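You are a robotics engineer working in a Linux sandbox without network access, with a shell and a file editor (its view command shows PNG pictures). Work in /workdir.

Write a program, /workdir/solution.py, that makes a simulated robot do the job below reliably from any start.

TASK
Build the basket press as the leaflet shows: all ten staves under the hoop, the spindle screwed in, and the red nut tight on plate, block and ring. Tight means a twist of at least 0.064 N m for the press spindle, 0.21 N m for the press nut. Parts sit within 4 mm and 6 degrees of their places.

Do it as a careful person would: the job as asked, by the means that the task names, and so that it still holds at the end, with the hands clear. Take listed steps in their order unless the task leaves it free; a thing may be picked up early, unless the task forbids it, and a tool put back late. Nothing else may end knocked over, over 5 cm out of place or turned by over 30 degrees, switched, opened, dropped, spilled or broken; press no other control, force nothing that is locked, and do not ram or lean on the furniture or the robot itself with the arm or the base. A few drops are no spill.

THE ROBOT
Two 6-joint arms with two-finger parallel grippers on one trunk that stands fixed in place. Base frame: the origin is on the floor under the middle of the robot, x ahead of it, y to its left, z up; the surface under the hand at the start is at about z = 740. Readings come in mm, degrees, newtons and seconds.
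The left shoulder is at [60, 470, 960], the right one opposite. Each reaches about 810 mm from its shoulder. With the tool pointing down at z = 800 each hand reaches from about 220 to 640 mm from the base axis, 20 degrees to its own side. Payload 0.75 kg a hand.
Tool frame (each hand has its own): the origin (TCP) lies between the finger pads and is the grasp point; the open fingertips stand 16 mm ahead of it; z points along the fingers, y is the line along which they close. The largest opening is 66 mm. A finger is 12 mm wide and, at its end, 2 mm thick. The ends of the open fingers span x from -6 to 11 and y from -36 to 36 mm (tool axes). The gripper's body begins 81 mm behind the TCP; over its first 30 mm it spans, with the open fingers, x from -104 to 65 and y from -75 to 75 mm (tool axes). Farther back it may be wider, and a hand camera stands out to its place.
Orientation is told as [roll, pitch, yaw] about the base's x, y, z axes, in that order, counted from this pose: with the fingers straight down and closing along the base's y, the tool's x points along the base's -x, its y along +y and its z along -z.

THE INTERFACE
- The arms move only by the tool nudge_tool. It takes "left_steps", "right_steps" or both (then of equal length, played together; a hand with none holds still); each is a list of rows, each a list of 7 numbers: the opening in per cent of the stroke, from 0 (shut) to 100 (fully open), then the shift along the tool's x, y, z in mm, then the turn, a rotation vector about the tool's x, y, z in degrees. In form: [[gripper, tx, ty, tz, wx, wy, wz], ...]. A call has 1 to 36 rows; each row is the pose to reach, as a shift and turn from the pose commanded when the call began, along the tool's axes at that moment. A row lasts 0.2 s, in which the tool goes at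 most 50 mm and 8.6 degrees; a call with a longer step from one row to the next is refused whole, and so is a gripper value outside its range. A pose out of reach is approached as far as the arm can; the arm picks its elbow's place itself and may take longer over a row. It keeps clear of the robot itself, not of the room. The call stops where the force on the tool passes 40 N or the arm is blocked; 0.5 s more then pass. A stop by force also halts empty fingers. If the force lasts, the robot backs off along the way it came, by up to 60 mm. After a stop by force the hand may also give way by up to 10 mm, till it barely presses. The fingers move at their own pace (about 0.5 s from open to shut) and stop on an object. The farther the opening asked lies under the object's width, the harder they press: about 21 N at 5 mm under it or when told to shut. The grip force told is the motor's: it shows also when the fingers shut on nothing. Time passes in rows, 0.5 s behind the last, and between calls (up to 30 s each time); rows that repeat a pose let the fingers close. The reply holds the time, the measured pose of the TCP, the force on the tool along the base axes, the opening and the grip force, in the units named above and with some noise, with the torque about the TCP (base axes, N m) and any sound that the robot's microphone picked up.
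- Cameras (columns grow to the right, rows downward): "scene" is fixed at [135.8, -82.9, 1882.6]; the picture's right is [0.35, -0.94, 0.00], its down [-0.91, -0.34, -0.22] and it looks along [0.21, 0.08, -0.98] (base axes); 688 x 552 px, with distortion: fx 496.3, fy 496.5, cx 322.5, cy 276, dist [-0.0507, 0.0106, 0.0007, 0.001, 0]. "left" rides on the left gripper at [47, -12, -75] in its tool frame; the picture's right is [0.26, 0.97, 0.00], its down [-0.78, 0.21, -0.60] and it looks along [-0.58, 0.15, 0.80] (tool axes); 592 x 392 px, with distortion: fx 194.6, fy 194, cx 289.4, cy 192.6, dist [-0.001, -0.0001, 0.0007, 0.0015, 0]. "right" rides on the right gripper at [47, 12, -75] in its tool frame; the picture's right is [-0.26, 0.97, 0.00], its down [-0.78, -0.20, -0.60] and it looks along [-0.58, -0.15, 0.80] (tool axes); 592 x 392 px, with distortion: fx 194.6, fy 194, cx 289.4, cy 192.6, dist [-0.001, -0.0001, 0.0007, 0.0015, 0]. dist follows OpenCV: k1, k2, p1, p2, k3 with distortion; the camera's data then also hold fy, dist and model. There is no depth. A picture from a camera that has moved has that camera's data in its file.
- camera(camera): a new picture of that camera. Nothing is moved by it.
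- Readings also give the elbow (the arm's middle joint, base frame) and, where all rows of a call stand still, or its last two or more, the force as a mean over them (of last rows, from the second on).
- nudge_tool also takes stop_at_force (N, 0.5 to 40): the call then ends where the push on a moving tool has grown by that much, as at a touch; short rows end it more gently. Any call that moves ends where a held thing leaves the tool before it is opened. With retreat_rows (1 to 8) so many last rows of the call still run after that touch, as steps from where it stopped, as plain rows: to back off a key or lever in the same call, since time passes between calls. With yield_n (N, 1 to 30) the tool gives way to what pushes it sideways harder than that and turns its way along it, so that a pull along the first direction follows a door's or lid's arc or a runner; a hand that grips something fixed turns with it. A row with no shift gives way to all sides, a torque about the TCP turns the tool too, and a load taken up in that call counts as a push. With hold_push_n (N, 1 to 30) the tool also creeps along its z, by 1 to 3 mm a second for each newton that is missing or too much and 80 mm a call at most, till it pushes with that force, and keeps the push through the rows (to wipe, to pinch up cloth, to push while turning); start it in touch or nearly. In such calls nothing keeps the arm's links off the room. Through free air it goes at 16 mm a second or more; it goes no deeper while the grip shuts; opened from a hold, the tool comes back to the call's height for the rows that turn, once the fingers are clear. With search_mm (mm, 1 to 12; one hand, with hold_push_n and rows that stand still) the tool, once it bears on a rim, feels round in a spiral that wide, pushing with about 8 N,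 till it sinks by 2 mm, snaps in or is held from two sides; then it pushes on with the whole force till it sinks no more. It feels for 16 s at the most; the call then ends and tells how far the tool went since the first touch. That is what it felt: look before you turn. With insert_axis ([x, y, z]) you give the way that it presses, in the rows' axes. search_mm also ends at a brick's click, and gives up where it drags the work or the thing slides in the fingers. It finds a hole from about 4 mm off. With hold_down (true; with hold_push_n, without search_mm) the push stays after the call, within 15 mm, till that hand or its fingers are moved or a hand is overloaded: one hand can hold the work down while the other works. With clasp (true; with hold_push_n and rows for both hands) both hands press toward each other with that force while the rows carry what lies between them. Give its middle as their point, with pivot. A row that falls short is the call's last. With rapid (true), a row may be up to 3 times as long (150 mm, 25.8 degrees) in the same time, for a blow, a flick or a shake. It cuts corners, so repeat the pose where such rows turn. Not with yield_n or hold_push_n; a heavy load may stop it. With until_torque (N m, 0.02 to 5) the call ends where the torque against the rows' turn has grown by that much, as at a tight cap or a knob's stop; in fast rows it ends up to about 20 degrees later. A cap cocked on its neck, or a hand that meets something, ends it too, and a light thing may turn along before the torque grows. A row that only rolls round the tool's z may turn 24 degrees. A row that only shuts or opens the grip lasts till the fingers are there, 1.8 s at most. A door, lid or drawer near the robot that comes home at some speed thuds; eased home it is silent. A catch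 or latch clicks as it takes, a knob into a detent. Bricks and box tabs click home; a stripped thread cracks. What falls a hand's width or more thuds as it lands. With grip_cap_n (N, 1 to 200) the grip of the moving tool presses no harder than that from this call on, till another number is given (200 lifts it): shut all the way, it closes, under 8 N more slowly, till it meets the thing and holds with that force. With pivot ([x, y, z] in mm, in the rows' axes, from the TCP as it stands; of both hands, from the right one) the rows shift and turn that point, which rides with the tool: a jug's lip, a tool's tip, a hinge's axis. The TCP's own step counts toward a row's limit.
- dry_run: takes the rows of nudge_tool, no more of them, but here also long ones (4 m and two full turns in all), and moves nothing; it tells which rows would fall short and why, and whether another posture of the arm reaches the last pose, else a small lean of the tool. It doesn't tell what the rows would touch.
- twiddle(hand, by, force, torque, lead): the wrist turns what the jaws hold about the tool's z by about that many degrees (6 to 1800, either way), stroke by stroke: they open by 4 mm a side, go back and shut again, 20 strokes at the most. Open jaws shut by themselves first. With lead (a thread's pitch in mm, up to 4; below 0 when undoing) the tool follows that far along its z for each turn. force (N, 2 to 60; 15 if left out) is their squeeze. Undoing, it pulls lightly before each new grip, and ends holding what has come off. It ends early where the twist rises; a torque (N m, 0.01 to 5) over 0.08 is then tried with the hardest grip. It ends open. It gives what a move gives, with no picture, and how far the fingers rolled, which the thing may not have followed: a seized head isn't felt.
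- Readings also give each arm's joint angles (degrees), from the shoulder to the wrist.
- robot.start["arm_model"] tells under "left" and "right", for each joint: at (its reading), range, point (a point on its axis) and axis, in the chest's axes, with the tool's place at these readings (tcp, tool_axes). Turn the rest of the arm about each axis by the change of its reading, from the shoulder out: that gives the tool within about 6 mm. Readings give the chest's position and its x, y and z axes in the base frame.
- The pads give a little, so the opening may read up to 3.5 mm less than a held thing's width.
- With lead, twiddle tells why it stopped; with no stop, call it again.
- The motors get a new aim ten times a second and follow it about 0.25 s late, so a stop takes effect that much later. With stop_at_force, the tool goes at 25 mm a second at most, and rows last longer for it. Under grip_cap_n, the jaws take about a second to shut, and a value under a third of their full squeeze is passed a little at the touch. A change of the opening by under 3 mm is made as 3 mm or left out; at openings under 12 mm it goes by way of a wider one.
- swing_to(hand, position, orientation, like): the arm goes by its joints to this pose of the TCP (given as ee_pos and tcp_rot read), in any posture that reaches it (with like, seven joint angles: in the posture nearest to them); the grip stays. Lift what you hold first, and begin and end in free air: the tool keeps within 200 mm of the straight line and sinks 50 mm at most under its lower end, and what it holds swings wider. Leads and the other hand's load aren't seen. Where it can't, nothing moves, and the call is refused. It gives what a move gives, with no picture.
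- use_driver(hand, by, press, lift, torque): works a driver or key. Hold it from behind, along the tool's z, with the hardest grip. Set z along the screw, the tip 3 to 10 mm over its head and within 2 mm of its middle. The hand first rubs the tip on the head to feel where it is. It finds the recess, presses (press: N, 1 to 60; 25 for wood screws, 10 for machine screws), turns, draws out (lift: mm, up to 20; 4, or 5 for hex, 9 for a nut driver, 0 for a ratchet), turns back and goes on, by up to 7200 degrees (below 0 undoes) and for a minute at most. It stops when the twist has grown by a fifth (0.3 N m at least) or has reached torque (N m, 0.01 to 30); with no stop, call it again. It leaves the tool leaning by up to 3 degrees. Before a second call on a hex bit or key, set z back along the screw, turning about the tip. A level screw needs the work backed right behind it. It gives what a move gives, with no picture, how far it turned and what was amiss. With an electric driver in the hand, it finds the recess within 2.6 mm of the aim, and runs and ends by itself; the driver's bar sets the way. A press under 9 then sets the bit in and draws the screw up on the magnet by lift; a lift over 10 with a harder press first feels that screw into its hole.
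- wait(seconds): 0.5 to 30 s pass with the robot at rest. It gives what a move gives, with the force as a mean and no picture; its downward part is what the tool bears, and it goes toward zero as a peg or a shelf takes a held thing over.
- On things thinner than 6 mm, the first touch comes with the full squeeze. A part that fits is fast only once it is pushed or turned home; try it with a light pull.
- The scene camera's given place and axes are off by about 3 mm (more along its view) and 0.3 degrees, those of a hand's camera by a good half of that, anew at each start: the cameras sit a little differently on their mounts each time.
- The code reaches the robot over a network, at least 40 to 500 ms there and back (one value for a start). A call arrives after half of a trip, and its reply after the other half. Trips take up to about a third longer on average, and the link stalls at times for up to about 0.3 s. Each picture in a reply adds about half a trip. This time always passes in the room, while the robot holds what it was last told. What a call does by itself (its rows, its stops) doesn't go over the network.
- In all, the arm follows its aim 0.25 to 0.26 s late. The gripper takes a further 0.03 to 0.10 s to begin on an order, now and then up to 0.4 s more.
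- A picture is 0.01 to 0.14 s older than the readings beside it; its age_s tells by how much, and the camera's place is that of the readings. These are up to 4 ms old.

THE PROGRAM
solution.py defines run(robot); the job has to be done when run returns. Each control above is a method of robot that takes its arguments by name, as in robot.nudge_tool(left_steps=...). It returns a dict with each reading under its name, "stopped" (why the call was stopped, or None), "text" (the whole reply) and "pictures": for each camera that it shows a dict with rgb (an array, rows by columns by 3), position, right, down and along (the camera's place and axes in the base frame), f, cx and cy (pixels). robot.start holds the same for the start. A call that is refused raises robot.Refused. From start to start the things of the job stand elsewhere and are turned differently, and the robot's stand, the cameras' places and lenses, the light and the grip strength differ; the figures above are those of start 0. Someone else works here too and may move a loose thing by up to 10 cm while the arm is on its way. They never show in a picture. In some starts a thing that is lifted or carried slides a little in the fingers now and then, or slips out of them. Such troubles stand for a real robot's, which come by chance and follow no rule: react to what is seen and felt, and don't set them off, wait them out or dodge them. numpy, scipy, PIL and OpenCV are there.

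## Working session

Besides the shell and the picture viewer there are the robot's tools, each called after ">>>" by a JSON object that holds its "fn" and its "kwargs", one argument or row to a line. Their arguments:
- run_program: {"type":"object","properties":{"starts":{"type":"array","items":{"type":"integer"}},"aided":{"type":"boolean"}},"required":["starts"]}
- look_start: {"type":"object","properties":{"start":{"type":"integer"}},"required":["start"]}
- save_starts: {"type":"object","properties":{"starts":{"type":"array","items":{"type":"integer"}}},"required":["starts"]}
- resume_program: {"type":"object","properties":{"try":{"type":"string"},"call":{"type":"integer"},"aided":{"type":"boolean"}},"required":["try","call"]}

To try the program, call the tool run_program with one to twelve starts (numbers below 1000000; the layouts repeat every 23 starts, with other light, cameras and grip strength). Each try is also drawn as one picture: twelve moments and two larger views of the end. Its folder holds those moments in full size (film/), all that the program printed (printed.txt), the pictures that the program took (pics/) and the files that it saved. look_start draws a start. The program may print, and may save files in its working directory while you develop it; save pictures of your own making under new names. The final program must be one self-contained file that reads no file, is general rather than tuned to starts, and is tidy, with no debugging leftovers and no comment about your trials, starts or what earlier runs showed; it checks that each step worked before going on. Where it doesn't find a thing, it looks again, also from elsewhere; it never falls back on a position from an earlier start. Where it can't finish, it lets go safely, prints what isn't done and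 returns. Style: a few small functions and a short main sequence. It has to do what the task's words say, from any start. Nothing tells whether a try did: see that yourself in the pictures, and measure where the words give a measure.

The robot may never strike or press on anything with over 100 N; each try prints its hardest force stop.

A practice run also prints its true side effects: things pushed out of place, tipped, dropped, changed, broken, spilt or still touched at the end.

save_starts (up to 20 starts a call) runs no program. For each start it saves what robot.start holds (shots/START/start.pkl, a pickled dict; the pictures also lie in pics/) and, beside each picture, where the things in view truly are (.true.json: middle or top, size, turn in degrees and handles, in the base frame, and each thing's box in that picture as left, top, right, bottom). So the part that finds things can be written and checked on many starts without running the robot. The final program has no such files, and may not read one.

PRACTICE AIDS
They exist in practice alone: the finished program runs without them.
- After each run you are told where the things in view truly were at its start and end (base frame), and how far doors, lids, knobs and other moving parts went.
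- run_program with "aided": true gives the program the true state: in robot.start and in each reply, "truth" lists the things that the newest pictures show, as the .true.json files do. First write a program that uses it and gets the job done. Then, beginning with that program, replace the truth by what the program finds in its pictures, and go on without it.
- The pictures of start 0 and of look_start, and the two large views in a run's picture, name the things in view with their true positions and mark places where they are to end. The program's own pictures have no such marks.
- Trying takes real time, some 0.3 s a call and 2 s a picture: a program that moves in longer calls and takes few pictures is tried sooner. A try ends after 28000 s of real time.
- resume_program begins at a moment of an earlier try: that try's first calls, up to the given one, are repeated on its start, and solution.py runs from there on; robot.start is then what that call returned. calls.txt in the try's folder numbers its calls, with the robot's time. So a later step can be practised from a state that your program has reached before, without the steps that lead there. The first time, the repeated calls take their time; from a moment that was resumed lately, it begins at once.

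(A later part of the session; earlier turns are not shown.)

>>> {"fn": "run_program", "kwargs": {
  "starts": [146,147,148,149,150,151,152,153,154,155,156,166],
  "aided": true
}}

```text
start 146: the program ran to its end; ended at 2173 s after 1114 calls; force stops 0; side effects: none; picture: runs/067_start146/film.png
truly, at the start (base frame, mm): oak stave middle [495.0, 265.0, 800.0], turned -83.0 degrees; oak stave middle [500.0, 224.0, 800.0], turned -83.0 degrees; oak stave middle [505.0, 182.0, 800.0], turned -83.0 degrees; oak stave middle [510.0, 140.0, 800.0], turned -83.0 degrees; oak stave middle [515.0, 98.0, 800.0], turned -83.0 degrees; oak stave middle [575.0, 275.0, 800.0], turned -83.0 degrees; oak stave middle [579.0, 233.0, 800.0], turned -83.0 degrees; oak stave middle [584.0, 191.0, 800.0], turned -83.0 degrees; oak stave middle [589.0, 149.0, 800.0], turned -83.0 degrees; oak stave middle [594.0, 108.0, 800.0], turned -83.0 degrees; basket hoop middle [394.0, -242.0, 749.0], turned 88.0 degrees; press plate middle [569.0, -210.0, 784.0], turned -63.0 degrees; pressure block middle [738.0, -337.0, 751.0], turned -97.0 degrees; thrust ring middle [430.0, -423.0, 745.0], turned 3.0 degrees; press spindle middle [558.0, -356.0, 819.0], turned -119.0 degrees; press nut middle [376.0, -96.0, 753.0], turned 8.0 degrees
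truly, at the end (base frame, mm): oak stave middle [563.0, -11.0, 832.0], turned 162.0 degrees; oak stave middle [591.0, -99.0, 832.0], turned -126.0 degrees; oak stave middle [488.0, -65.0, 832.0], turned -90.0 degrees; oak stave middle [528.0, -13.0, 832.0], turned -162.0 degrees; oak stave middle [602.0, -65.0, 832.0], turned -90.0 degrees; oak stave middle [591.0, -31.0, 832.0], turned -53.0 degrees; oak stave middle [499.0, -31.0, 832.0], turned -126.0 degrees; oak stave middle [527.0, -120.0, 832.0], turned 162.0 degrees; basket hoop middle [545.0, -65.0, 876.0], turned -139.0 degrees; press plate middle [545.0, -66.0, 826.0], turned -48.0 degrees; pressure block middle [545.0, -65.0, 881.0], turned -67.0 degrees; thrust ring middle [545.0, -65.0, 897.0], turned -77.0 degrees; press nut middle [545.0, -65.0, 915.0], turned -52.0 degrees; pressure gauge middle [468.0, 420.0, 790.0], turned -90.0 degrees; sight glass middle [545.0, 420.0, 787.0], turned -90.0 degrees; fittings board middle [540.0, 420.0, 752.0], turned -90.0 degrees
The press is built.

start 147: the program ran to its end; ended at 1996 s after 995 calls; force stops 0; side effects: none; picture: runs/067_start147/film.png
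truly, at the start (base frame, mm): oak stave middle [559.0, 413.0, 800.0], turned -100.0 degrees; oak stave middle [552.0, 371.0, 800.0], turned -100.0 degrees; oak stave middle [544.0, 330.0, 800.0], turned -100.0 degrees; oak stave middle [537.0, 289.0, 800.0], turned -100.0 degrees; oak stave middle [530.0, 247.0, 800.0], turned -100.0 degrees; oak stave middle [638.0, 399.0, 800.0], turned -100.0 degrees; oak stave middle [631.0, 358.0, 800.0], turned -100.0 degrees; oak stave middle [623.0, 316.0, 800.0], turned -100.0 degrees; oak stave middle [616.0, 275.0, 800.0], turned -100.0 degrees; oak stave middle [609.0, 233.0, 800.0], turned -100.0 degrees; basket hoop middle [317.0, -43.0, 749.0], turned 76.0 degrees; press plate middle [577.0, -118.0, 784.0], turned 110.0 degrees; pressure block middle [632.0, -423.0, 751.0], turned 170.0 degrees; thrust ring middle [525.0, -258.0, 745.0], turned 130.0 degrees; press spindle middle [682.0, -234.0, 819.0], turned -102.0 degrees; press nut middle [318.0, 161.0, 753.0], turned -3.0 degrees
truly, at the end (base frame, mm): oak stave middle [498.0, 69.0, 832.0], turned -126.0 degrees; oak stave middle [591.0, 69.0, 832.0], turned -54.0 degrees; oak stave middle [563.0, 90.0, 832.0], turned 162.0 degrees; oak stave middle [527.0, 90.0, 832.0], turned -162.0 degrees; oak stave middle [600.0, 35.0, 832.0], turned -90.0 degrees; oak stave middle [591.0, 1.0, 832.0], turned 54.0 degrees; oak stave middle [563.0, -20.0, 832.0], turned 18.0 degrees; oak stave middle [488.0, 35.0, 832.0], turned -90.0 degrees; oak stave middle [498.0, 1.0, 832.0], turned -54.0 degrees; oak stave middle [527.0, -19.0, 832.0], turned -18.0 degrees; basket hoop middle [544.0, 35.0, 876.0], turned 117.0 degrees; press plate middle [545.0, 35.0, 826.0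], turned 66.0 degrees; pressure block middle [544.0, 36.0, 881.0], turned -101.0 degrees; thrust ring middle [545.0, 35.0, 897.0], turned 84.0 degrees; press nut middle [545.0, 35.0, 915.0], turned -103.0 degrees; pressure gauge middle [468.0, 520.0, 790.0], turned -90.0 degrees
The press is built.

start 148: the program ran to its end; ended at 2718 s after 1233 calls; force stops 0; side effects: none; picture: runs/067_start148/film.png
truly, at the start (base frame, mm): oak stave middle [520.0, 455.0, 800.0], turned -104.0 degrees; oak stave middle [510.0, 415.0, 800.0], turned -104.0 degrees; oak stave middle [499.0, 374.0, 800.0], turned -104.0 degrees; oak stave middle [489.0, 333.0, 800.0], turned -104.0 degrees; oak stave middle [479.0, 292.0, 800.0], turned -104.0 degrees; oak stave middle [597.0, 436.0, 800.0], turned -104.0 degrees; oak stave middle [587.0, 395.0, 800.0], turned -104.0 degrees; oak stave middle [577.0, 354.0, 800.0], turned -104.0 degrees; oak stave middle [567.0, 314.0, 800.0], turned -104.0 degrees; oak stave middle [557.0, 273.0, 800.0], turned -104.0 degrees; basket hoop middle [433.0, -112.0, 749.0], turned -7.0 degrees; press plate middle [603.0, -6.0, 784.0], turned 117.0 degrees; pressure block middle [630.0, -131.0, 751.0], turned -19.0 degrees; thrust ring middle [620.0, -286.0, 745.0], turned -144.0 degrees; press spindle middle [525.0, -250.0, 819.0], turned -103.0 degrees; press nut middle [308.0, 137.0, 753.0], turned -170.0 degrees
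truly, at the end (base frame, mm): oak stave middle [528.0, 189.0, 832.0], turned 18.0 degrees; oak stave middle [602.0, 135.0, 832.0], turned -90.0 degrees; oak stave middle [563.0, 80.0, 832.0], turned 18.0 degrees; oak stave middle [487.0, 135.0, 832.0], turned -90.0 degrees; oak stave middle [498.0, 101.0, 832.0], turned 126.0 degrees; oak stave middle [499.0, 169.0, 832.0], turned -128.0 degrees; oak stave middle [591.0, 168.0, 832.0], turned -53.0 degrees; oak stave middle [591.0, 101.0, 832.0], turned -126.0 degrees; oak stave middle [527.0, 81.0, 832.0], turned -18.0 degrees; oak stave middle [563.0, 190.0, 832.0], turned 162.0 degrees; basket hoop middle [543.0, 134.0, 876.0], turned 22.0 degrees; press plate middle [545.0, 135.0, 826.0], turned 118.0 degrees; pressure block middle [545.0, 134.0, 881.0], turned -36.0 degrees; thrust ring middle [544.0, 135.0, 897.0], turned -120.0 degrees; press spindle middle [545.0, 135.0, 845.0], turned 152.0 degrees; press nut middle [545.0, 135.0, 915.0], turned -68.0 degrees
Trouble with the first five staves: the stave slipped from the fingers.
Trouble with the plate: the plate slipped from the fingers.
Trouble with the ring: the ring slipped from the fingers.
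Trouble with starting the nut: the nut is not where it was.
The press is built.

start 149: the program ran to its end; ended at 2175 s after 1171 calls; force stops 0; side effects: none; picture: runs/067_start149/film.png
truly, at the start (base frame, mm): oak stave middle [530.0, 280.0, 800.0], turned -92.0 degrees; oak stave middle [528.0, 238.0, 800.0], turned -92.0 degrees; oak stave middle [526.0, 196.0, 800.0], turned -92.0 degrees; oak stave middle [525.0, 154.0, 800.0], turned -92.0 degrees; oak stave middle [523.0, 112.0, 800.0], turned -92.0 degrees; oak stave middle [610.0, 277.0, 800.0], turned -92.0 degrees; oak stave middle [608.0, 235.0, 800.0], turned -92.0 degrees; oak stave middle [606.0, 193.0, 800.0], turned -92.0 degrees; oak stave middle [605.0, 151.0, 800.0], turned -92.0 degrees; oak stave middle [603.0, 109.0, 800.0], turned -92.0 degrees; basket hoop middle [320.0, -204.0, 749.0], turned -96.0 degrees; press plate middle [625.0, -204.0, 784.0], turned -12.0 degrees; pressure block middle [468.0, -286.0, 751.0], turned 175.0 degrees; thrust ring middle [520.0, -404.0, 745.0], turned 92.0 degrees; press spindle middle [642.0, -415.0, 819.0], turned -115.0 degrees; press nut middle [406.0, 108.0, 753.0], turned -10.0 degrees
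truly, at the end (base frame, mm): oak stave middle [488.0, -65.0, 832.0], turned 89.0 degrees; oak stave middle [602.0, -65.0, 832.0], turned -90.0 degrees; oak stave middle [562.0, -119.0, 832.0], turned -162.0 degrees; oak stave middle [563.0, -11.0, 832.0], turned -18.0 degrees; oak stave middle [527.0, -121.0, 832.0], turned 162.0 degrees; oak stave middle [498.0, -31.0, 832.0], turned -126.0 degrees; oak stave middle [592.0, -31.0, 832.0], turned -54.0 degrees; oak stave middle [527.0, -10.0, 832.0], turned -162.0 degrees; oak stave middle [591.0, -98.0, 832.0], turned -126.0 degrees; oak stave middle [498.0, -99.0, 832.0], turned -54.0 degrees; basket hoop middle [545.0, -65.0, 876.0], turned 48.0 degrees; press plate middle [545.0, -65.0, 826.0], turned 0.0 degrees; pressure block middle [545.0, -65.0, 881.0], turned -85.0 degrees; thrust ring middle [545.0, -65.0, 897.0], turned 13.0 degrees; press nut middle [545.0, -65.0, 915.0], turned -44.0 degrees; pressure gauge middle [468.0, 420.0, 790.0], turned -90.0 degrees
The press is built.

start 150: the program ran to its end; ended at 2285 s after 1057 calls; force stops 1, the hardest at 40 N; side effects: none; picture: runs/067_start150/film.png
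truly, at the start (base frame, mm): oak stave middle [484.0, 328.0, 800.0], turned -89.0 degrees; oak stave middle [485.0, 286.0, 800.0], turned -89.0 degrees; oak stave middle [486.0, 244.0, 800.0], turned -89.0 degrees; oak stave middle [487.0, 202.0, 800.0], turned -89.0 degrees; oak stave middle [488.0, 160.0, 800.0], turned -89.0 degrees; oak stave middle [564.0, 330.0, 800.0], turned -89.0 degrees; oak stave middle [565.0, 288.0, 800.0], turned -89.0 degrees; oak stave middle [566.0, 246.0, 800.0], turned -89.0 degrees; oak stave middle [567.0, 204.0, 800.0], turned -89.0 degrees; oak stave middle [568.0, 162.0, 800.0], turned -89.0 degrees; basket hoop middle [320.0, -114.0, 749.0], turned -176.0 degrees; press plate middle [552.0, -146.0, 784.0], turned 179.0 degrees; pressure block middle [688.0, -343.0, 751.0], turned -124.0 degrees; thrust ring middle [541.0, -275.0, 745.0], turned 160.0 degrees; press nut middle [368.0, 256.0, 753.0], turned 110.0 degrees; spindle holder middle [447.0, -353.0, 760.0], turned -94.0 degrees
truly, at the end (base frame, mm): oak stave middle [498.0, 19.0, 832.0], turned -126.0 degrees; oak stave middle [603.0, -15.0, 832.0], turned 90.0 degrees; oak stave middle [499.0, -49.0, 832.0], turned -54.0 degrees; oak stave middle [527.0, -70.0, 832.0], turned -18.0 degrees; oak stave middle [563.0, -70.0, 832.0], turned -162.0 degrees; oak stave middle [488.0, -15.0, 832.0], turned 90.0 degrees; oak stave middle [527.0, 40.0, 832.0], turned 18.0 degrees; oak stave middle [591.0, -49.0, 832.0], turned -126.0 degrees; oak stave middle [563.0, 40.0, 832.0], turned -18.0 degrees; basket hoop middle [545.0, -15.0, 876.0], turned -73.0 degrees; press plate middle [544.0, -15.0, 826.0], turned 170.0 degrees; pressure block middle [545.0,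 -15.0, 881.0], turned -111.0 degrees; thrust ring middle [546.0, -15.0, 897.0], turned -113.0 degrees; press nut middle [545.0, -15.0, 915.0], turned 12.0 degrees; pressure gauge middle [468.0, 470.0, 790.0], turned -90.0 degrees; spindle holder middle [442.0, -355.0, 760.0], turned -94.0 degrees
The press is built.

start 151: the program ran to its end; ended at 1818 s after 1003 calls; force stops 0; side effects: none; picture: runs/067_start151/film.png
truly, at the start (base frame, mm): oak stave middle [544.0, 390.0, 800.0], turned -98.0 degrees; oak stave middle [538.0, 348.0, 800.0], turned -98.0 degrees; oak stave middle [533.0, 306.0, 800.0], turned -98.0 degrees; oak stave middle [527.0, 265.0, 800.0], turned -98.0 degrees; oak stave middle [522.0, 223.0, 800.0], turned -98.0 degrees; oak stave middle [623.0, 379.0, 800.0], turned -98.0 degrees; oak stave middle [618.0, 338.0, 800.0], turned -98.0 degrees; oak stave middle [612.0, 296.0, 800.0], turned -98.0 degrees; oak stave middle [607.0, 254.0, 800.0], turned -98.0 degrees; oak stave middle [601.0, 213.0, 800.0], turned -98.0 degrees; basket hoop middle [396.0, -144.0, 749.0], turned -137.0 degrees; press plate middle [587.0, -142.0, 784.0], turned -71.0 degrees; pressure block middle [730.0, -330.0, 751.0], turned -62.0 degrees; thrust ring middle [409.0, -326.0, 745.0], turned 97.0 degrees; press spindle middle [514.0, -343.0, 819.0], turned -115.0 degrees; press nut middle [402.0, 143.0, 753.0], turned -129.0 degrees
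truly, at the end (base frame, mm): oak stave middle [500.0, 67.0, 832.0], turned -126.0 degrees; oak stave middle [563.0, 89.0, 832.0], turned 162.0 degrees; oak stave middle [591.0, 69.0, 832.0], turned 126.0 degrees; oak stave middle [527.0, 90.0, 832.0], turned -162.0 degrees; oak stave middle [602.0, 35.0, 832.0], turned -90.0 degrees; oak stave middle [563.0, -20.0, 832.0], turned -162.0 degrees; oak stave middle [591.0, 2.0, 832.0], turned -126.0 degrees; oak stave middle [487.0, 35.0, 832.0], turned -90.0 degrees; oak stave middle [527.0, -20.0, 832.0], turned -18.0 degrees; oak stave middle [498.0, 1.0, 832.0], turned -54.0 degrees; basket hoop middle [545.0, 35.0, 876.0], turned -38.0 degrees; press plate middle [545.0, 34.0, 826.0], turned -115.0 degrees; pressure block middle [545.0, 35.0, 881.0], turned -30.0 degrees; thrust ring middle [545.0, 35.0, 897.0], turned 23.0 degrees; press nut middle [545.0, 35.0, 915.0], turned -148.0 degrees; pressure gauge middle [468.0, 520.0, 790.0], turned -90.0 degrees
The press is built.

start 152: the program ran to its end; ended at 2380 s after 1167 calls; force stops 0; side effects: none; picture: runs/067_start152/film.png
truly, at the start (base frame, mm): oak stave middle [537.0, 375.0, 800.0], turned -80.0 degrees; oak stave middle [544.0, 333.0, 800.0], turned -80.0 degrees; oak stave middle [551.0, 292.0, 800.0], turned -80.0 degrees; oak stave middle [559.0, 251.0, 800.0], turned -80.0 degrees; oak stave middle [566.0, 209.0, 800.0], turned -80.0 degrees; oak stave middle [615.0, 389.0, 800.0], turned -80.0 degrees; oak stave middle [623.0, 347.0, 800.0], turned -80.0 degrees; oak stave middle [630.0, 306.0, 800.0], turned -80.0 degrees; oak stave middle [637.0, 264.0, 800.0], turned -80.0 degrees; oak stave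 middle [645.0, 223.0, 800.0], turned -80.0 degrees; basket hoop middle [514.0, -168.0, 749.0], turned -95.0 degrees; press plate middle [374.0, 71.0, 784.0], turned 126.0 degrees; pressure block middle [712.0, -236.0, 751.0], turned -56.0 degrees; thrust ring middle [399.0, -296.0, 745.0], turned -102.0 degrees; press spindle middle [540.0, -315.0, 819.0], turned -118.0 degrees; press nut middle [342.0, 221.0, 753.0], turned 179.0 degrees
truly, at the end (base frame, mm): oak stave middle [498.0, 69.0, 832.0], turned -126.0 degrees; oak stave middle [527.0, 90.0, 832.0], turned -162.0 degrees; oak stave middle [591.0, 1.0, 832.0], turned 54.0 degrees; oak stave middle [562.0, 90.0, 832.0], turned -18.0 degrees; oak stave middle [600.0, 36.0, 832.0], turned -90.0 degrees; oak stave middle [562.0, -18.0, 832.0], turned -162.0 degrees; oak stave middle [591.0, 69.0, 832.0], turned -54.0 degrees; oak stave middle [527.0, -20.0, 832.0], turned -18.0 degrees; oak stave middle [499.0, 2.0, 832.0], turned -54.0 degrees; oak stave middle [487.0, 35.0, 832.0], turned -89.0 degrees; basket hoop middle [544.0, 36.0, 876.0], turned -47.0 degrees; press plate middle [545.0, 36.0, 826.0], turned 34.0 degrees; pressure block middle [544.0, 35.0, 881.0], turned -19.0 degrees; thrust ring middle [545.0, 35.0, 897.0], turned 24.0 degrees; press nut middle [545.0, 35.0, 915.0], turned 42.0 degrees; pressure gauge middle [468.0, 520.0, 790.0], turned -90.0 degrees
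Trouble with starting the nut: the nut slipped from the fingers.
The press is built.

start 153: the program ran to its end; ended at 3472 s after 1523 calls; force stops 1, the hardest at 40 N; side effects: none; picture: runs/067_start153/film.png
truly, at the start (base frame, mm): oak stave middle [583.0, 257.0, 800.0], turned -116.0 degrees; oak stave middle [565.0, 219.0, 800.0], turned -116.0 degrees; oak stave middle [546.0, 182.0, 800.0], turned -116.0 degrees; oak stave middle [527.0, 144.0, 800.0], turned -116.0 degrees; oak stave middle [509.0, 106.0, 800.0], turned -116.0 degrees; oak stave middle [655.0, 221.0, 800.0], turned -116.0 degrees; oak stave middle [636.0, 184.0, 800.0], turned -116.0 degrees; oak stave middle [618.0, 146.0, 800.0], turned -116.0 degrees; oak stave middle [599.0, 109.0, 800.0], turned -116.0 degrees; oak stave middle [580.0, 71.0, 800.0], turned -116.0 degrees; basket hoop middle [395.0, -466.0, 749.0], turned -155.0 degrees; press plate middle [372.0, -26.0, 784.0], turned 69.0 degrees; pressure block middle [617.0, -263.0, 751.0], turned -53.0 degrees; thrust ring middle [539.0, -328.0, 745.0], turned -10.0 degrees; press spindle middle [589.0, -408.0, 819.0], turned -77.0 degrees; press nut middle [338.0, 134.0, 753.0], turned -27.0 degrees
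truly, at the end (base frame, mm): oak stave middle [563.0, -11.0, 832.0], turned 162.0 degrees; oak stave middle [498.0, -31.0, 832.0], turned 54.0 degrees; oak stave middle [591.0, -99.0, 832.0], turned -126.0 degrees; oak stave middle [592.0, -31.0, 832.0], turned -54.0 degrees; oak stave middle [603.0, -65.0, 832.0], turned -90.0 degrees; oak stave middle [527.0, -119.0, 832.0], turned -18.0 degrees; oak stave middle [487.0, -65.0, 832.0], turned -90.0 degrees; oak stave middle [527.0, -10.0, 832.0], turned -162.0 degrees; basket hoop middle [545.0, -65.0, 876.0], turned 158.0 degrees; press plate middle [544.0, -65.0, 826.0], turned 97.0 degrees; pressure block middle [545.0, -64.0, 881.0], turned -100.0 degrees; thrust ring middle [545.0, -64.0, 897.0], turned 84.0 degrees; press nut middle [545.0, -65.0, 915.0], turned -70.0 degrees; pressure gauge middle [468.0, 420.0, 790.0], turned -90.0 degrees; sight glass middle [545.0, 420.0, 787.0], turned -90.0 degrees; fittings board middle [540.0, 420.0, 752.0], turned -90.0 degrees
Trouble with the first five staves: the stave is not in its place.
Trouble with the first five staves: neither hand can bring the stave to its place.
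Trouble with the ring: stopped in row 3 (right hand): the held thing left the tool; the commanded pose is now the measured one.
Trouble with starting the nut: stopped in row 3 (right hand): the force on the tool passed its limit at 40 N (the readings are from after the stop); the commanded pose is now the measured one.
Trouble with starting the nut: not found: nut.
Trouble with starting the nut: not found: nut.
The press is built.

start 154: the program ran to its end; ended at 3224 s after 1556 calls; force stops 0; side effects: none; picture: runs/067_start154/film.png
truly, at the start (base frame, mm): oak stave middle [531.0, 294.0, 800.0], turned -84.0 degrees; oak stave middle [536.0, 252.0, 800.0], turned -84.0 degrees; oak stave middle [541.0, 210.0, 800.0], turned -84.0 degrees; oak stave middle [545.0, 168.0, 800.0], turned -84.0 degrees; oak stave middle [550.0, 127.0, 800.0], turned -84.0 degrees; oak stave middle [611.0, 302.0, 800.0], turned -84.0 degrees; oak stave middle [615.0, 261.0, 800.0], turned -84.0 degrees; oak stave middle [620.0, 219.0, 800.0], turned -84.0 degrees; oak stave middle [625.0, 177.0, 800.0], turned -84.0 degrees; oak stave middle [629.0, 136.0, 800.0], turned -84.0 degrees; basket hoop middle [349.0, -101.0, 749.0], turned -95.0 degrees; press plate middle [594.0, -206.0, 784.0], turned -31.0 degrees; pressure block middle [392.0, -308.0, 751.0], turned 25.0 degrees; thrust ring middle [691.0, -361.0, 745.0], turned 154.0 degrees; press spindle middle [590.0, -391.0, 819.0], turned -75.0 degrees; press nut middle [311.0, 94.0, 753.0], turned -74.0 degrees
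truly, at the end (base frame, mm): oak stave middle [579.0, 37.0, 832.0], turned -162.0 degrees; oak stave middle [650.0, -15.0, 832.0], turned -90.0 degrees; oak stave middle [639.0, 17.0, 832.0], turned -54.0 degrees; oak stave middle [578.0, -67.0, 832.0], turned -18.0 degrees; oak stave middle [639.0, -47.0, 832.0], turned -126.0 degrees; oak stave middle [537.0, -15.0, 832.0], turned -90.0 degrees; oak stave middle [612.0, 37.0, 832.0], turned -18.0 degrees; oak stave middle [613.0, -69.0, 832.0], turned -162.0 degrees; oak stave middle [548.0, -49.0, 832.0], turned -54.0 degrees; basket hoop middle [593.0, -14.0, 876.0], turned 172.0 degrees; press plate middle [595.0, -15.0, 826.0], turned 27.0 degrees; pressure block middle [594.0, -15.0, 881.0], turned 146.0 degrees; thrust ring middle [594.0, -15.0, 897.0], turned 136.0 degrees; press nut middle [595.0, -15.0, 915.0], turned 40.0 degrees; pressure gauge middle [518.0, 470.0, 790.0], turned -90.0 degrees
Trouble with starting the spindle: the spindle has shifted in the fingers.
Trouble with screwing the spindle in: the spindle is not in its place.
Trouble with screwing the spindle in: the spindle is not in its place.
Trouble with screwing the spindle in: the spindle is not in its place.
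The press is built.

start 155: the program ran to its end; ended at 1926 s after 1013 calls; force stops 0; side effects: none; picture: runs/067_start155/film.png
truly, at the start (base frame, mm): oak stave middle [505.0, 369.0, 800.0], turned -71.0 degrees; oak stave middle [518.0, 329.0, 800.0], turned -71.0 degrees; oak stave middle [532.0, 289.0, 800.0], turned -71.0 degrees; oak stave middle [545.0, 250.0, 800.0], turned -71.0 degrees; oak stave middle [559.0, 210.0, 800.0], turned -71.0 degrees; oak stave middle [580.0, 395.0, 800.0], turned -71.0 degrees; oak stave middle [594.0, 355.0, 800.0], turned -71.0 degrees; oak stave middle [607.0, 315.0, 800.0], turned -71.0 degrees; oak stave middle [621.0, 275.0, 800.0], turned -71.0 degrees; oak stave middle [635.0, 236.0, 800.0], turned -71.0 degrees; basket hoop middle [332.0, 23.0, 749.0], turned -152.0 degrees; press plate middle [533.0, -107.0, 784.0], turned -86.0 degrees; pressure block middle [697.0, -230.0, 751.0], turned 160.0 degrees; thrust ring middle [385.0, -218.0, 745.0], turned 172.0 degrees; press spindle middle [593.0, -274.0, 819.0], turned -69.0 degrees; press nut middle [276.0, 287.0, 753.0], turned 157.0 degrees
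truly, at the end (base frame, mm): oak stave middle [563.0, 139.0, 832.0], turned 162.0 degrees; oak stave middle [592.0, 119.0, 832.0], turned 126.0 degrees; oak stave middle [563.0, 30.0, 832.0], turned -161.0 degrees; oak stave middle [527.0, 139.0, 832.0], turned 19.0 degrees; oak stave middle [499.0, 119.0, 832.0], turned -126.0 degrees; oak stave middle [488.0, 85.0, 832.0], turned -90.0 degrees; oak stave middle [498.0, 51.0, 832.0], turned -54.0 degrees; oak stave middle [600.0, 85.0, 832.0], turned -90.0 degrees; oak stave middle [527.0, 30.0, 832.0], turned -18.0 degrees; oak stave middle [592.0, 51.0, 832.0], turned -126.0 degrees; basket hoop middle [546.0, 85.0, 876.0], turned -173.0 degrees; press plate middle [544.0, 85.0, 826.0], turned -32.0 degrees; pressure block middle [545.0, 85.0, 881.0], turned 176.0 degrees; thrust ring middle [545.0, 85.0, 897.0], turned -89.0 degrees; press spindle middle [545.0, 85.0, 845.0], turned 140.0 degrees; press nut middle [545.0, 85.0, 915.0], turned -137.0 degrees
The press is built.

start 156: the program ran to its end; ended at 1924 s after 1027 calls; force stops 0; side effects: none; picture: runs/067_start156/film.png
truly, at the start (base frame, mm): oak stave middle [521.0, 377.0, 800.0], turned -109.0 degrees; oak stave middle [508.0, 338.0, 800.0], turned -109.0 degrees; oak stave middle [494.0, 298.0, 800.0], turned -109.0 degrees; oak stave middle [480.0, 258.0, 800.0], turned -109.0 degrees; oak stave middle [467.0, 219.0, 800.0], turned -109.0 degrees; oak stave middle [597.0, 351.0, 800.0], turned -109.0 degrees; oak stave middle [583.0, 312.0, 800.0], turned -109.0 degrees; oak stave middle [570.0, 272.0, 800.0], turned -109.0 degrees; oak stave middle [556.0, 232.0, 800.0], turned -109.0 degrees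; oak stave middle [542.0, 193.0, 800.0], turned -109.0 degrees; basket hoop middle [471.0, -174.0, 749.0], turned -102.0 degrees; press plate middle [628.0, -88.0, 784.0], turned -112.0 degrees; pressure block middle [651.0, -329.0, 751.0], turned -165.0 degrees; thrust ring middle [386.0, -343.0, 745.0], turned -66.0 degrees; press spindle middle [549.0, -338.0, 819.0], turned -104.0 degrees; press nut middle [369.0, 7.0, 753.0], turned 180.0 degrees
truly, at the end (base frame, mm): oak stave middle [498.0, 69.0, 832.0], turned -125.0 degrees; oak stave middle [487.0, 35.0, 832.0], turned 90.0 degrees; oak stave middle [528.0, -19.0, 832.0], turned 162.0 degrees; oak stave middle [589.0, 67.0, 832.0], turned 126.0 degrees; oak stave middle [602.0, 35.0, 832.0], turned -89.0 degrees; oak stave middle [562.0, 87.0, 832.0], turned 162.0 degrees; oak stave middle [591.0, 2.0, 832.0], turned 54.0 degrees; oak stave middle [563.0, -20.0, 832.0], turned 18.0 degrees; oak stave middle [499.0, 1.0, 832.0], turned -54.0 degrees; oak stave middle [528.0, 90.0, 832.0], turned 18.0 degrees; basket hoop middle [544.0, 34.0, 876.0], turned -175.0 degrees; press plate middle [545.0, 35.0, 826.0], turned -104.0 degrees; pressure block middle [546.0, 35.0, 881.0], turned -91.0 degrees; thrust ring middle [545.0, 35.0, 897.0], turned -143.0 degrees; press nut middle [545.0, 35.0, 915.0], turned -137.0 degrees; pressure gauge middle [468.0, 520.0, 790.0], turned -90.0 degrees
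The press is built.

start 166: the program ran to its end; ended at 2291 s after 1269 calls; force stops 0; side effects: none; picture: runs/067_start166/film.png
truly, at the start (base frame, mm): oak stave middle [502.0, 328.0, 800.0], turned -82.0 degrees; oak stave middle [508.0, 286.0, 800.0], turned -82.0 degrees; oak stave middle [514.0, 245.0, 800.0], turned -82.0 degrees; oak stave middle [520.0, 203.0, 800.0], turned -82.0 degrees; oak stave middle [525.0, 162.0, 800.0], turned -82.0 degrees; oak stave middle [581.0, 339.0, 800.0], turned -82.0 degrees; oak stave middle [587.0, 298.0, 800.0], turned -82.0 degrees; oak stave middle [593.0, 256.0, 800.0], turned -82.0 degrees; oak stave middle [599.0, 214.0, 800.0], turned -82.0 degrees; oak stave middle [605.0, 173.0, 800.0], turned -82.0 degrees; basket hoop middle [370.0, -87.0, 749.0], turned -19.0 degrees; press plate middle [667.0, -125.0, 784.0], turned -102.0 degrees; pressure block middle [433.0, -253.0, 751.0], turned 73.0 degrees; thrust ring middle [415.0, -359.0, 745.0], turned -57.0 degrees; press spindle middle [567.0, -266.0, 819.0], turned -99.0 degrees; press nut middle [714.0, 250.0, 753.0], turned -60.0 degrees
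truly, at the end (base frame, mm): oak stave middle [612.0, 37.0, 832.0], turned 162.0 degrees; oak stave middle [651.0, -15.0, 832.0], turned -90.0 degrees; oak stave middle [642.0, -49.0, 832.0], turned -126.0 degrees; oak stave middle [639.0, 17.0, 832.0], turned -54.0 degrees; oak stave middle [613.0, -70.0, 832.0], turned -162.0 degrees; oak stave middle [548.0, 19.0, 832.0], turned -126.0 degrees; oak stave middle [540.0, -15.0, 832.0], turned -90.0 degrees; oak stave middle [577.0, 40.0, 832.0], turned -162.0 degrees; oak stave middle [549.0, -49.0, 832.0], turned -54.0 degrees; oak stave middle [577.0, -70.0, 832.0], turned 162.0 degrees; basket hoop middle [595.0, -16.0, 876.0], turned -100.0 degrees; press plate middle [595.0, -15.0, 826.0], turned -116.0 degrees; pressure block middle [595.0, -14.0, 881.0], turned -170.0 degrees; thrust ring middle [594.0, -15.0, 897.0], turned -138.0 degrees; press nut middle [595.0, -15.0, 915.0], turned 107.0 degrees; pressure gauge middle [518.0, 470.0, 790.0], turned -90.0 degrees
The press is built.
```

```bash
cd /workdir && for s in 146 147 148 149 150 151 152 153 154 155 156 166; do f=runs/067_start$s/o.txt; echo "$s $(grep -E 'stroke .*(FELT)' $f | sed -E 's/.*stroke ([-0-9.]+) FELT.*/F\1/' | tr '\n' ' ') $(grep PEEK $f | sed -E 's/^ *[0-9]+ +PEEK //; s/\(845.0, ([-0-9]+).0\)/\1/; s/ nut.*//' | tr '\n' ' ') nut: $(grep '  push' $f | sed -n '1p;$p' | sed -E 's/.*net ([0-9.]+).*yaw ([-0-9]+).*/\2(\1)/' | tr '\n' ' ') $(grep PEEK $f | tail -2 | sed -E 's/.*nut //; s/\.0//g' | tr '\n' ' ')"; done; grep -B6 -A8 "limit at 40" runs/067_start150/o.txt | cut -c1-150 | grep -v " fit " | head -20
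```

```text
146 F0.14  screwing -7 plate -7 block -7 ring -7 starting -7 tightening -7 last -7  nut: -27(0.0) -52(12.5)  (915, -52) (915, -52) 
147 F-0.02  screwing -23 plate -23 block -23 ring -23 starting -23 tightening -23 last -23  nut: -79(0.0) -103(12.4)  (915, -103) (915, -103) 
148 F-0.15  screwing 152 plate 152 block 152 ring 152 starting 152 tightening 152 last 152  nut: -46(0.0) -68(11.4)  (915, -68) (915, -68) 
149 F0.08  screwing -8 plate -8 block -8 ring -8 starting -8 tightening -8 last -8  nut: -19(0.0) -43(10.9)  (915, -44) (915, -44) 
150 F0.11  screwing 131 plate 131 block 134 ring 134 starting 134 tightening 131 last 131  nut: 19(4.8) 13(11.1)  (915, 12) (915, 12) 
151 F-0.16  screwing -101 plate -101 block -101 ring -101 starting -101 tightening -101 last -101  nut: -124(0.0) -147(10.7)  (915, -148) (915, -148) 
152 F0.01  screwing -13 plate -13 block -13 ring -13 starting -13 tightening -13 last -13  nut: -99(0.0) 44(10.5)  (915, 42) (915, 42) 
153 F-0.05  screwing 27 plate 27 block 27 ring 27 starting 27 tightening last 27  nut: -48(0.0) -70(10.7)  (915, -70) (915, -70) 
154 F-0.00 F0.00 F0.80 F0.64  screwing 111 plate 111 block 111 ring 111 starting 111 tightening 111 last 111  nut: 53(0.0) 40(10.6)  (915, 40) (915, 40) 
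155 F0.15  screwing 140 plate 140 block 140 ring 140 starting 140 tightening 140 last 140  nut: -112(0.0) -137(10.1)  (915, -137) (915, -137) 
156 F-0.12  screwing 133 plate 133 block 133 ring 133 starting 133 tightening 133 last 133  nut: -111(0.0) -136(11.7)  (915, -137) (915, -137) 
166 F0.19  screwing 72 plate 72 block 72 ring 72 starting 72 tightening 72 last 72  nut: 141(0.0) 108(11.7)  (915, 107) (915, 107) 
 885   align [ 2.  -1.3  6.7 -0.2 -0.7 -0.4] TRUE [543. -16. 943.] yaw 50 tilt 1 (mine [11.5 -1.9  0.2])
 890   align [-1.8  0.5 -1.1 -0.2 -0.  -0.4] TRUE [542. -13. 935.] yaw 50 tilt 1 (mine [10.9 -1.2  0.4])
 893   down [ 0.3 -0.7  7.5] 1.9 [-0.1 -0.5 -0.2]
 894   REPLY nudge_tool stopped in row 3 (left hand): the force on the tool passed its limit at 40 N (the readings are from after the stop); the comma
 896   pulled [-1.   2.4  2.2] [ 10.1 -11.2 -17.3] TRUE [545. -15. 926.] yaw 8 tilt 0 (mine [ 8.5 -0.4  1.7])
 898   leave left [ 0.  0. 50.]
 901     guess nut 0.55* 0.66*
 901   placed [ 0.3  0.2 -1.1 -0.1  0.1  3. ] TRUE [545. -15. 926.] yaw 8 tilt 0 (mine [ 9.1 -1.2  0.9])
 902 PEEK starting (845.0, 134.0) nut (926.0, 8.0)
 902 STEP ['tightening the nut'] t=1990 cpu=270
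 902 crank right [42.6 45. ] t=1990 cpu=272
```

```bash
cd /workdir && awk '/STEP \[.screwing/{p=1} /STEP \[.the plate/{p=0} p' runs/067_start154/o.txt | grep -vE "stroke [1-4]\.|leave|approach" | sed -E 's/\[[-0-9. ,]+\] \[[-0-9., ]+\] TRUE/TRUE/; s/stopped in (row [0-9]+).*/\1/' | cut -c1-135 | head -70
```

```text
 815 STEP ['screwing the spindle in'] t=1740 cpu=295
 815 strokes right 70 R0/w13/t50/z136 t=1740 cpu=298
 819     fit base 13 0.60* 0.61 r819:0.62/370
 821     fit base 13 0.57* 0.59 r821:0.59/428
 918   stroke 0.82  13.0 TRUE [595. -15. 847.] yaw 55 tilt 0 (mine [ 3.4 -2.3 -0.1])
 923   stroke 0.62  13.0 TRUE [595. -15. 846.] yaw -10 tilt 0 (mine [ 3.4 -2.3  0.5])
 928   stroke 0.43  13.0 TRUE [595. -15. 846.] yaw -91 tilt 0 (mine [ 3.4 -2.3  0.1])
 933   stroke 0.24  13.0 TRUE [595. -15. 846.] yaw -161 tilt 0 (mine [ 3.4 -2.3 -0.3])
 939   stroke 0.05  13.0 TRUE [595. -15. 845.] yaw 130 tilt 0 (mine [ 3.4 -2.3  0.4])
 944   REPLY nudge_tool row 4
 944   stroke -0.00 FELT 13.0 TRUE [595. -15. 845.] yaw 113 tilt 0 (mine [ 3.4 -2.3  0.3])
 948   stroke -0.19  13.0 TRUE [595. -15. 845.] yaw 111 tilt 0 (mine [ 3.4 -2.3  0.3])
 953   stroke -0.39  13.0 TRUE [595. -15. 845.] yaw 111 tilt 0 (mine [ 3.4 -2.3  0.3])
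 958   stroke -0.58  13.0 TRUE [595. -15. 845.] yaw 111 tilt 0 (mine [ 3.4 -2.3  0.3])
 962     fit base 12 0.65* 0.65 r962:0.66/330
 962     guess spindle 0.43* 0.43
 962     fit spindle 1 0.43* 0.43 0.38 r962:0.44/34
 962   placed [ 0.1 -0.1  0.   0.1  0.1 -0. ] TRUE [595. -15. 845.] yaw 111 tilt 0 (mine [ 3.6 -2.6  0.3])
 962 TROUBLE the spindle is not in its place t=2057 cpu=303
 962 strokes right 70 R0/w13/t50/z136 t=2057 cpu=307
 965     fit base 13 0.62* 0.62 r965:0.63/364
 967     fit base 13 0.59* 0.60 r967:0.61/372
 979   REPLY nudge_tool row 2
 979   stroke 0.00 FELT 13.0 TRUE [595. -15. 845.] yaw 111 tilt 0 (mine [ 3.4 -2.3  0.3])
 983   stroke -0.19  13.0 TRUE [595. -15. 845.] yaw 111 tilt 0 (mine [ 3.4 -2.3  0.3])
 988   stroke -0.38  13.0 TRUE [595. -15. 845.] yaw 111 tilt 0 (mine [ 3.4 -2.3  0.3])
 993   stroke -0.57  13.0 TRUE [595. -15. 845.] yaw 111 tilt 0 (mine [ 3.4 -2.3  0.3])
 997     fit base 12 0.64* 0.65 r997:0.66/329
 997     guess spindle 0.43* 0.62*
 997   placed [-0.  -0.1  7.   0.   0.   0. ] TRUE [595. -15. 845.] yaw 111 tilt 0 (mine [ 3.4 -2.4  7.2])
 997 TROUBLE the spindle is not in its place t=2120 cpu=311
 997 strokes right 70 R0/w13/t50/z136 t=2120 cpu=315
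1000     fit base 13 0.56* 0.58 r1000:0.59/365
1002     fit base 13 0.56* 0.56 r1002:0.57/412
1071   stroke 0.99  13.0 TRUE [595. -15. 845.] yaw 111 tilt 0 (mine [ 3.4 -2.3  2.2])
1076   stroke 0.80  13.0 TRUE [595. -15. 845.] yaw 111 tilt 0 (mine [ 3.4 -2.3  1.9])
1080   REPLY nudge_tool row 2
1080   stroke 0.80 FELT 13.0 TRUE [595. -15. 845.] yaw 111 tilt 0 (mine [ 3.4 -2.3  1.9])
1084   stroke 0.60  13.0 TRUE [595. -15. 845.] yaw 111 tilt 0 (mine [ 3.4 -2.3  1.5])
1089   stroke 0.41  13.0 TRUE [595. -15. 845.] yaw 111 tilt 0 (mine [ 3.4 -2.3  1.1])
1094   stroke 0.22  13.0 TRUE [595. -15. 845.] yaw 111 tilt 0 (mine [ 3.4 -2.3  0.7])
1099   stroke 0.03  13.0 TRUE [595. -15. 845.] yaw 111 tilt 0 (mine [ 3.4 -2.3  0.3])
1104   stroke -0.16  13.0 TRUE [595. -15. 845.] yaw 111 tilt 0 (mine [ 3.4 -2.3  0.3])
1109   stroke -0.35  13.0 TRUE [595. -15. 845.] yaw 111 tilt 0 (mine [ 3.4 -2.3  0.3])
1114   stroke -0.54  13.0 TRUE [595. -15. 845.] yaw 111 tilt 0 (mine [ 3.4 -2.3  0.3])
1118     fit base 12 0.65* 0.65 r1118:0.66/323
1118     guess spindle 0.46* 0.57*
1118   placed [-0.  -0.1  5.9  0.  -0.   0. ] TRUE [595. -15. 845.] yaw 111 tilt 0 (mine [ 3.4 -2.5  6.2])
1118 TROUBLE the spindle is not in its place t=2374 cpu=321
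1118 strokes right 70 R0/w13/t50/z136 t=2374 cpu=326
1121     fit base 13 0.61* 0.60 r1121:0.61/368
1123     fit base 13 0.59* 0.61 r1123:0.62/394
1181   stroke 0.84  13.0 TRUE [595. -15. 845.] yaw 111 tilt 0 (mine [ 3.4 -2.3  1.9])
1186   stroke 0.65  13.0 TRUE [595. -15. 845.] yaw 111 tilt 0 (mine [ 3.4 -2.3  1.6])
1191   REPLY nudge_tool row 2
1191   stroke 0.64 FELT 13.0 TRUE [595. -15. 845.] yaw 111 tilt 0 (mine [ 3.4 -2.3  1.5])
1195   stroke 0.45  13.0 TRUE [595. -15. 845.] yaw 111 tilt 0 (mine [ 3.4 -2.3  1.2])
1201   stroke 0.26  13.0 TRUE [595. -15. 845.] yaw 111 tilt 0 (mine [ 3.4 -2.3  0.8])
1206   stroke 0.07  13.0 TRUE [595. -15. 845.] yaw 111 tilt 0 (mine [ 3.4 -2.3  0.4])
1211   stroke -0.13  13.0 TRUE [595. -15. 845.] yaw 111 tilt 0 (mine [ 3.4 -2.3  0.3])
1216   stroke -0.32  13.0 TRUE [595. -15. 845.] yaw 111 tilt 0 (mine [ 3.4 -2.3  0.3])
1221   stroke -0.51  13.0 TRUE [595. -15. 845.] yaw 111 tilt 0 (mine [ 3.4 -2.3  0.3])
1225     fit base 12 0.64* 0.64 r1225:0.65/328
1225     guess spindle 0.43* 0.44
1225     fit spindle 1 0.46* 0.41 0.66* r1225:0.76/33
1225   placed [-2.5 -0.8  0.   1.  -0.6 -0. ] TRUE [595. -15. 845.] yaw 111 tilt 0 (mine [ 0.2 -4.4  0.3])
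1226 PEEK screwing (845.0, 111.0) nut (753.0, -74.0)
```

```bash
cd /workdir && awk '/STEP \[.starting the nut/{p=1} /STEP \[.tightening/{p=0} p' runs/067_start153/o.txt | grep -vE "leave|approach|fit base" | sed -E 's/stopped in (row [0-9]+).*/\1/' | cut -c1-150 | head -60; awk '/TROUBLE/' runs/067_start153/o.txt | cut -c1-100
```

```text
1199 STEP ['starting the nut'] t=2618 cpu=475
1199 plan nut R5/w30/t40/z24/d0 to seat t=2618 cpu=477
1203     fit nut 1 0.54* 0.76* r1203:0.81/79
1205     fit nut 1 0.78* r1205:0.84/63
1210   gripped 28.2 miss [-0.2 -0.5 -0.4] [ 0.3 -0.3  0.2]
1213     fit nut 1 0.66* 0.72 r1213:0.79/48
1213   in hand [-0.6 -0.  -0.  -0.1  0.1 -0. ] TRUE [337. 130. 786.] yaw -28 tilt 3 (mine [ 1.8 -5.8 -0. ])
1215     fit nut 1 0.75* r1215:0.83/48
1220     fit nut 1 0.79* r1219:0.88/48
1220     fit nut 1 0.24* l1220:0.31/16
1220   align [-0.8  0.7 -2.2  0.3  0.4 -0.3] TRUE [543. -66. 934.] yaw -54 tilt 1 (mine [ 0.5 -3.2  0. ])
1224   down [0.7 1.  7.8] 3.6 [1.  0.4 0.3]
1225   down [0.6 0.9 3.3] 0.6 [-2.6 -2.6 -1.7]
1226   down [1.9 1.5 1.5] 3.1 [-1.4 -1.2 -0.6]
1227   down [ 1.6  1.3 -0.2] 3.9 [-4.4 -4.3  0.6]
1228   REPLY nudge_tool row 3
1228 TROUBLE row 3
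1250     guess nut 0.54* 0.55 0.52 0.48 0.48 0.45 0.47 0.47 0.47
1250   searched 0.54 base [544.5 -69.3 927.7] [-0. -0.  1.] TRUE [545. -65. 926.] yaw -58 tilt 0 (mine [-0.5 -4.3  1.7])
1269   find nut [(0.32, [694.0, -206.0]), (0.29, [694.0, -206.0]), (0.15, [642.0, -98.0]), (-0.08, [642.0, -98.0]), (0.2, [660.0, -40.0]), (0.22, [660
1271     fit nut 1 0.33* 0.12 0.26 r1271:0.30/33
1291   find nut [(0.02, [628.0, -246.0]), (-0.04, [628.0, -246.0]), (0.15, [658.0, -40.0]), (0.17, [658.0, -40.0]), (0.3, [698.0, -212.0]), (0.27, [69
1293     fit nut 1 0.31* 0.28 0.18 r1293:0.21/34
1293 TROUBLE not found: nut t=2897 cpu=521
1312     guess nut 0.51* 0.52 0.50 0.44 0.53 0.51 0.50 0.55 0.48
1312   searched 0.51 base [544.5 -69.2 927.6] [-0.  0.  1.] TRUE [545. -65. 926.] yaw -58 tilt 0 (mine [-0.5 -4.2  1.6])
1331   find nut [(0.38, [642.0, -96.0]), (0.3, [642.0, -96.0]), (0.2, [656.0, -28.0]), (0.21, [656.0, -28.0]), (0.06, [632.0, -120.0]), (-0.0, [632.0,
1333     fit nut 1 0.15* 0.14 0.29* r1333:0.42/12
1336     fit nut 1 0.22* 0.29 0.29 r1336:0.42/12
1356   find nut [(0.28, [884.0, -418.0]), (0.25, [884.0, -418.0]), (0.36, [698.0, -216.0]), (0.26, [698.0, -216.0]), (0.19, [658.0, -40.0]), (0.2, [65
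1358     fit nut 1 0.26* 0.26 0.34 r1358:0.40/30
1358 TROUBLE not found: nut t=3118 cpu=555
1377     guess nut 0.50* 0.55* 0.53 0.47 0.49 0.50 0.47 0.52 0.48
1377   searched 0.55 base [544.3 -69.4 927. ] [0. 0. 1.] TRUE [545. -65. 926.] yaw -58 tilt 0 (mine [-0.7 -4.4  1. ])
1378 PEEK starting (845.0, 27.0) nut (926.0, -58.0)
 234 TROUBLE the stave is not in its place t=598 cpu=156
 290 TROUBLE neither hand can bring the stave to its place t=735 cpu=190
1127 TROUBLE stopped in row 3 (right hand): the held thing left the tool; the commanded pose is now 
1228 TROUBLE stopped in row 3 (right hand): the force on the tool passed its limit at 40 N (the read
1293 TROUBLE not found: nut t=2897 cpu=521
1358 TROUBLE not found: nut t=3118 cpu=555
```

```bash
cd /workdir && grep -ln "class Replay\|class Play" dev/*.py | head; head -c 600 dev/sv.py; echo; grep -n "^IN_SEAT" -A4 src/*.py; grep -n "^SEEN" src/*.py; grep -n "^def guess" -A22 src/c_vision.py src/f_*.py | cut -d- -f3- | cut -c1-130; ls runs/067_start153 | grep ck12; ls runs/067_start153/pics | sed -n '1,2p'
```

```text
dev/logbot.py
dev/replay.py
"survey logs -> (cell, views, truth)"
from lib import *
from logbot import Replay
def load(s):
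    r=Replay(glob.glob(f'/workdir/runs/02[89]_start{s}')[0].split('/')[-1]);c=Cell(r);views=[];T={};st={}
    for n,k,rep in r.log:
        for t in rep.get('truth') or []:
            if t['name']=='oak stave': st[tuple(t['centre'])]=t
            else: T[t['name']]=t
    while r.n+1<len(r.log):
        n,k,_=r.log[r.n+1]
        if n=='camera': views.append(c.view({a.side:a for a in c.arms}.get(k['camera'])))
        else:
            rep=getattr(r,n)()
            for a in c.arms: a.read(rep)
    
src/c_vision.py:8:IN_SEAT = defaultdict(lambda: (.4, .4, .1, .2, .2, .3), stave=(.3, .3, .1, .8, .3, .4), hoop=(2, 2, .1, .2, .2, .3))
src/c_vision.py-9-
src/c_vision.py-10-
src/c_vision.py-11-def adjoint(T):
src/c_vision.py-12-    """Turns a small motion given in the frame T into one about the base's origin."""
src/c_vision.py:4:SEEN = .45                        # the share of a thing's edges that proves it to be there
src/c_vision.py:361:def guess(views, thing, places, enough=.72):
    """Tries the thing at each place (the arguments of put) and leaves it at the first of those that fit best.

    Returns the share of its edges found there.
    """
    belief, best = thing.belief, (-1, (NOWHERE, ON_TABLE), thing.belief.x, thing.belief.P)
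    x, P = best[2:]
    tried = []  #dbg
    for place in places:
        belief.x, belief.P = x, P
        thing.put(*place)
        share = fit_all(views, [thing])
        tried.append('%.2f' % share + '*' * int(share > best[0] + .05))  #dbg
        if share > best[0] + .05:
            best = share, place, belief.x, belief.P
        if share > enough:
            break
    thing.put(*best[1])
    belief.x, belief.P = best[2:]
    say('    guess', thing.kind, *tried)  #dbg
    return best[0]
ck1228.pkl
ck1293.pkl
000_left.json
000_left.png
```

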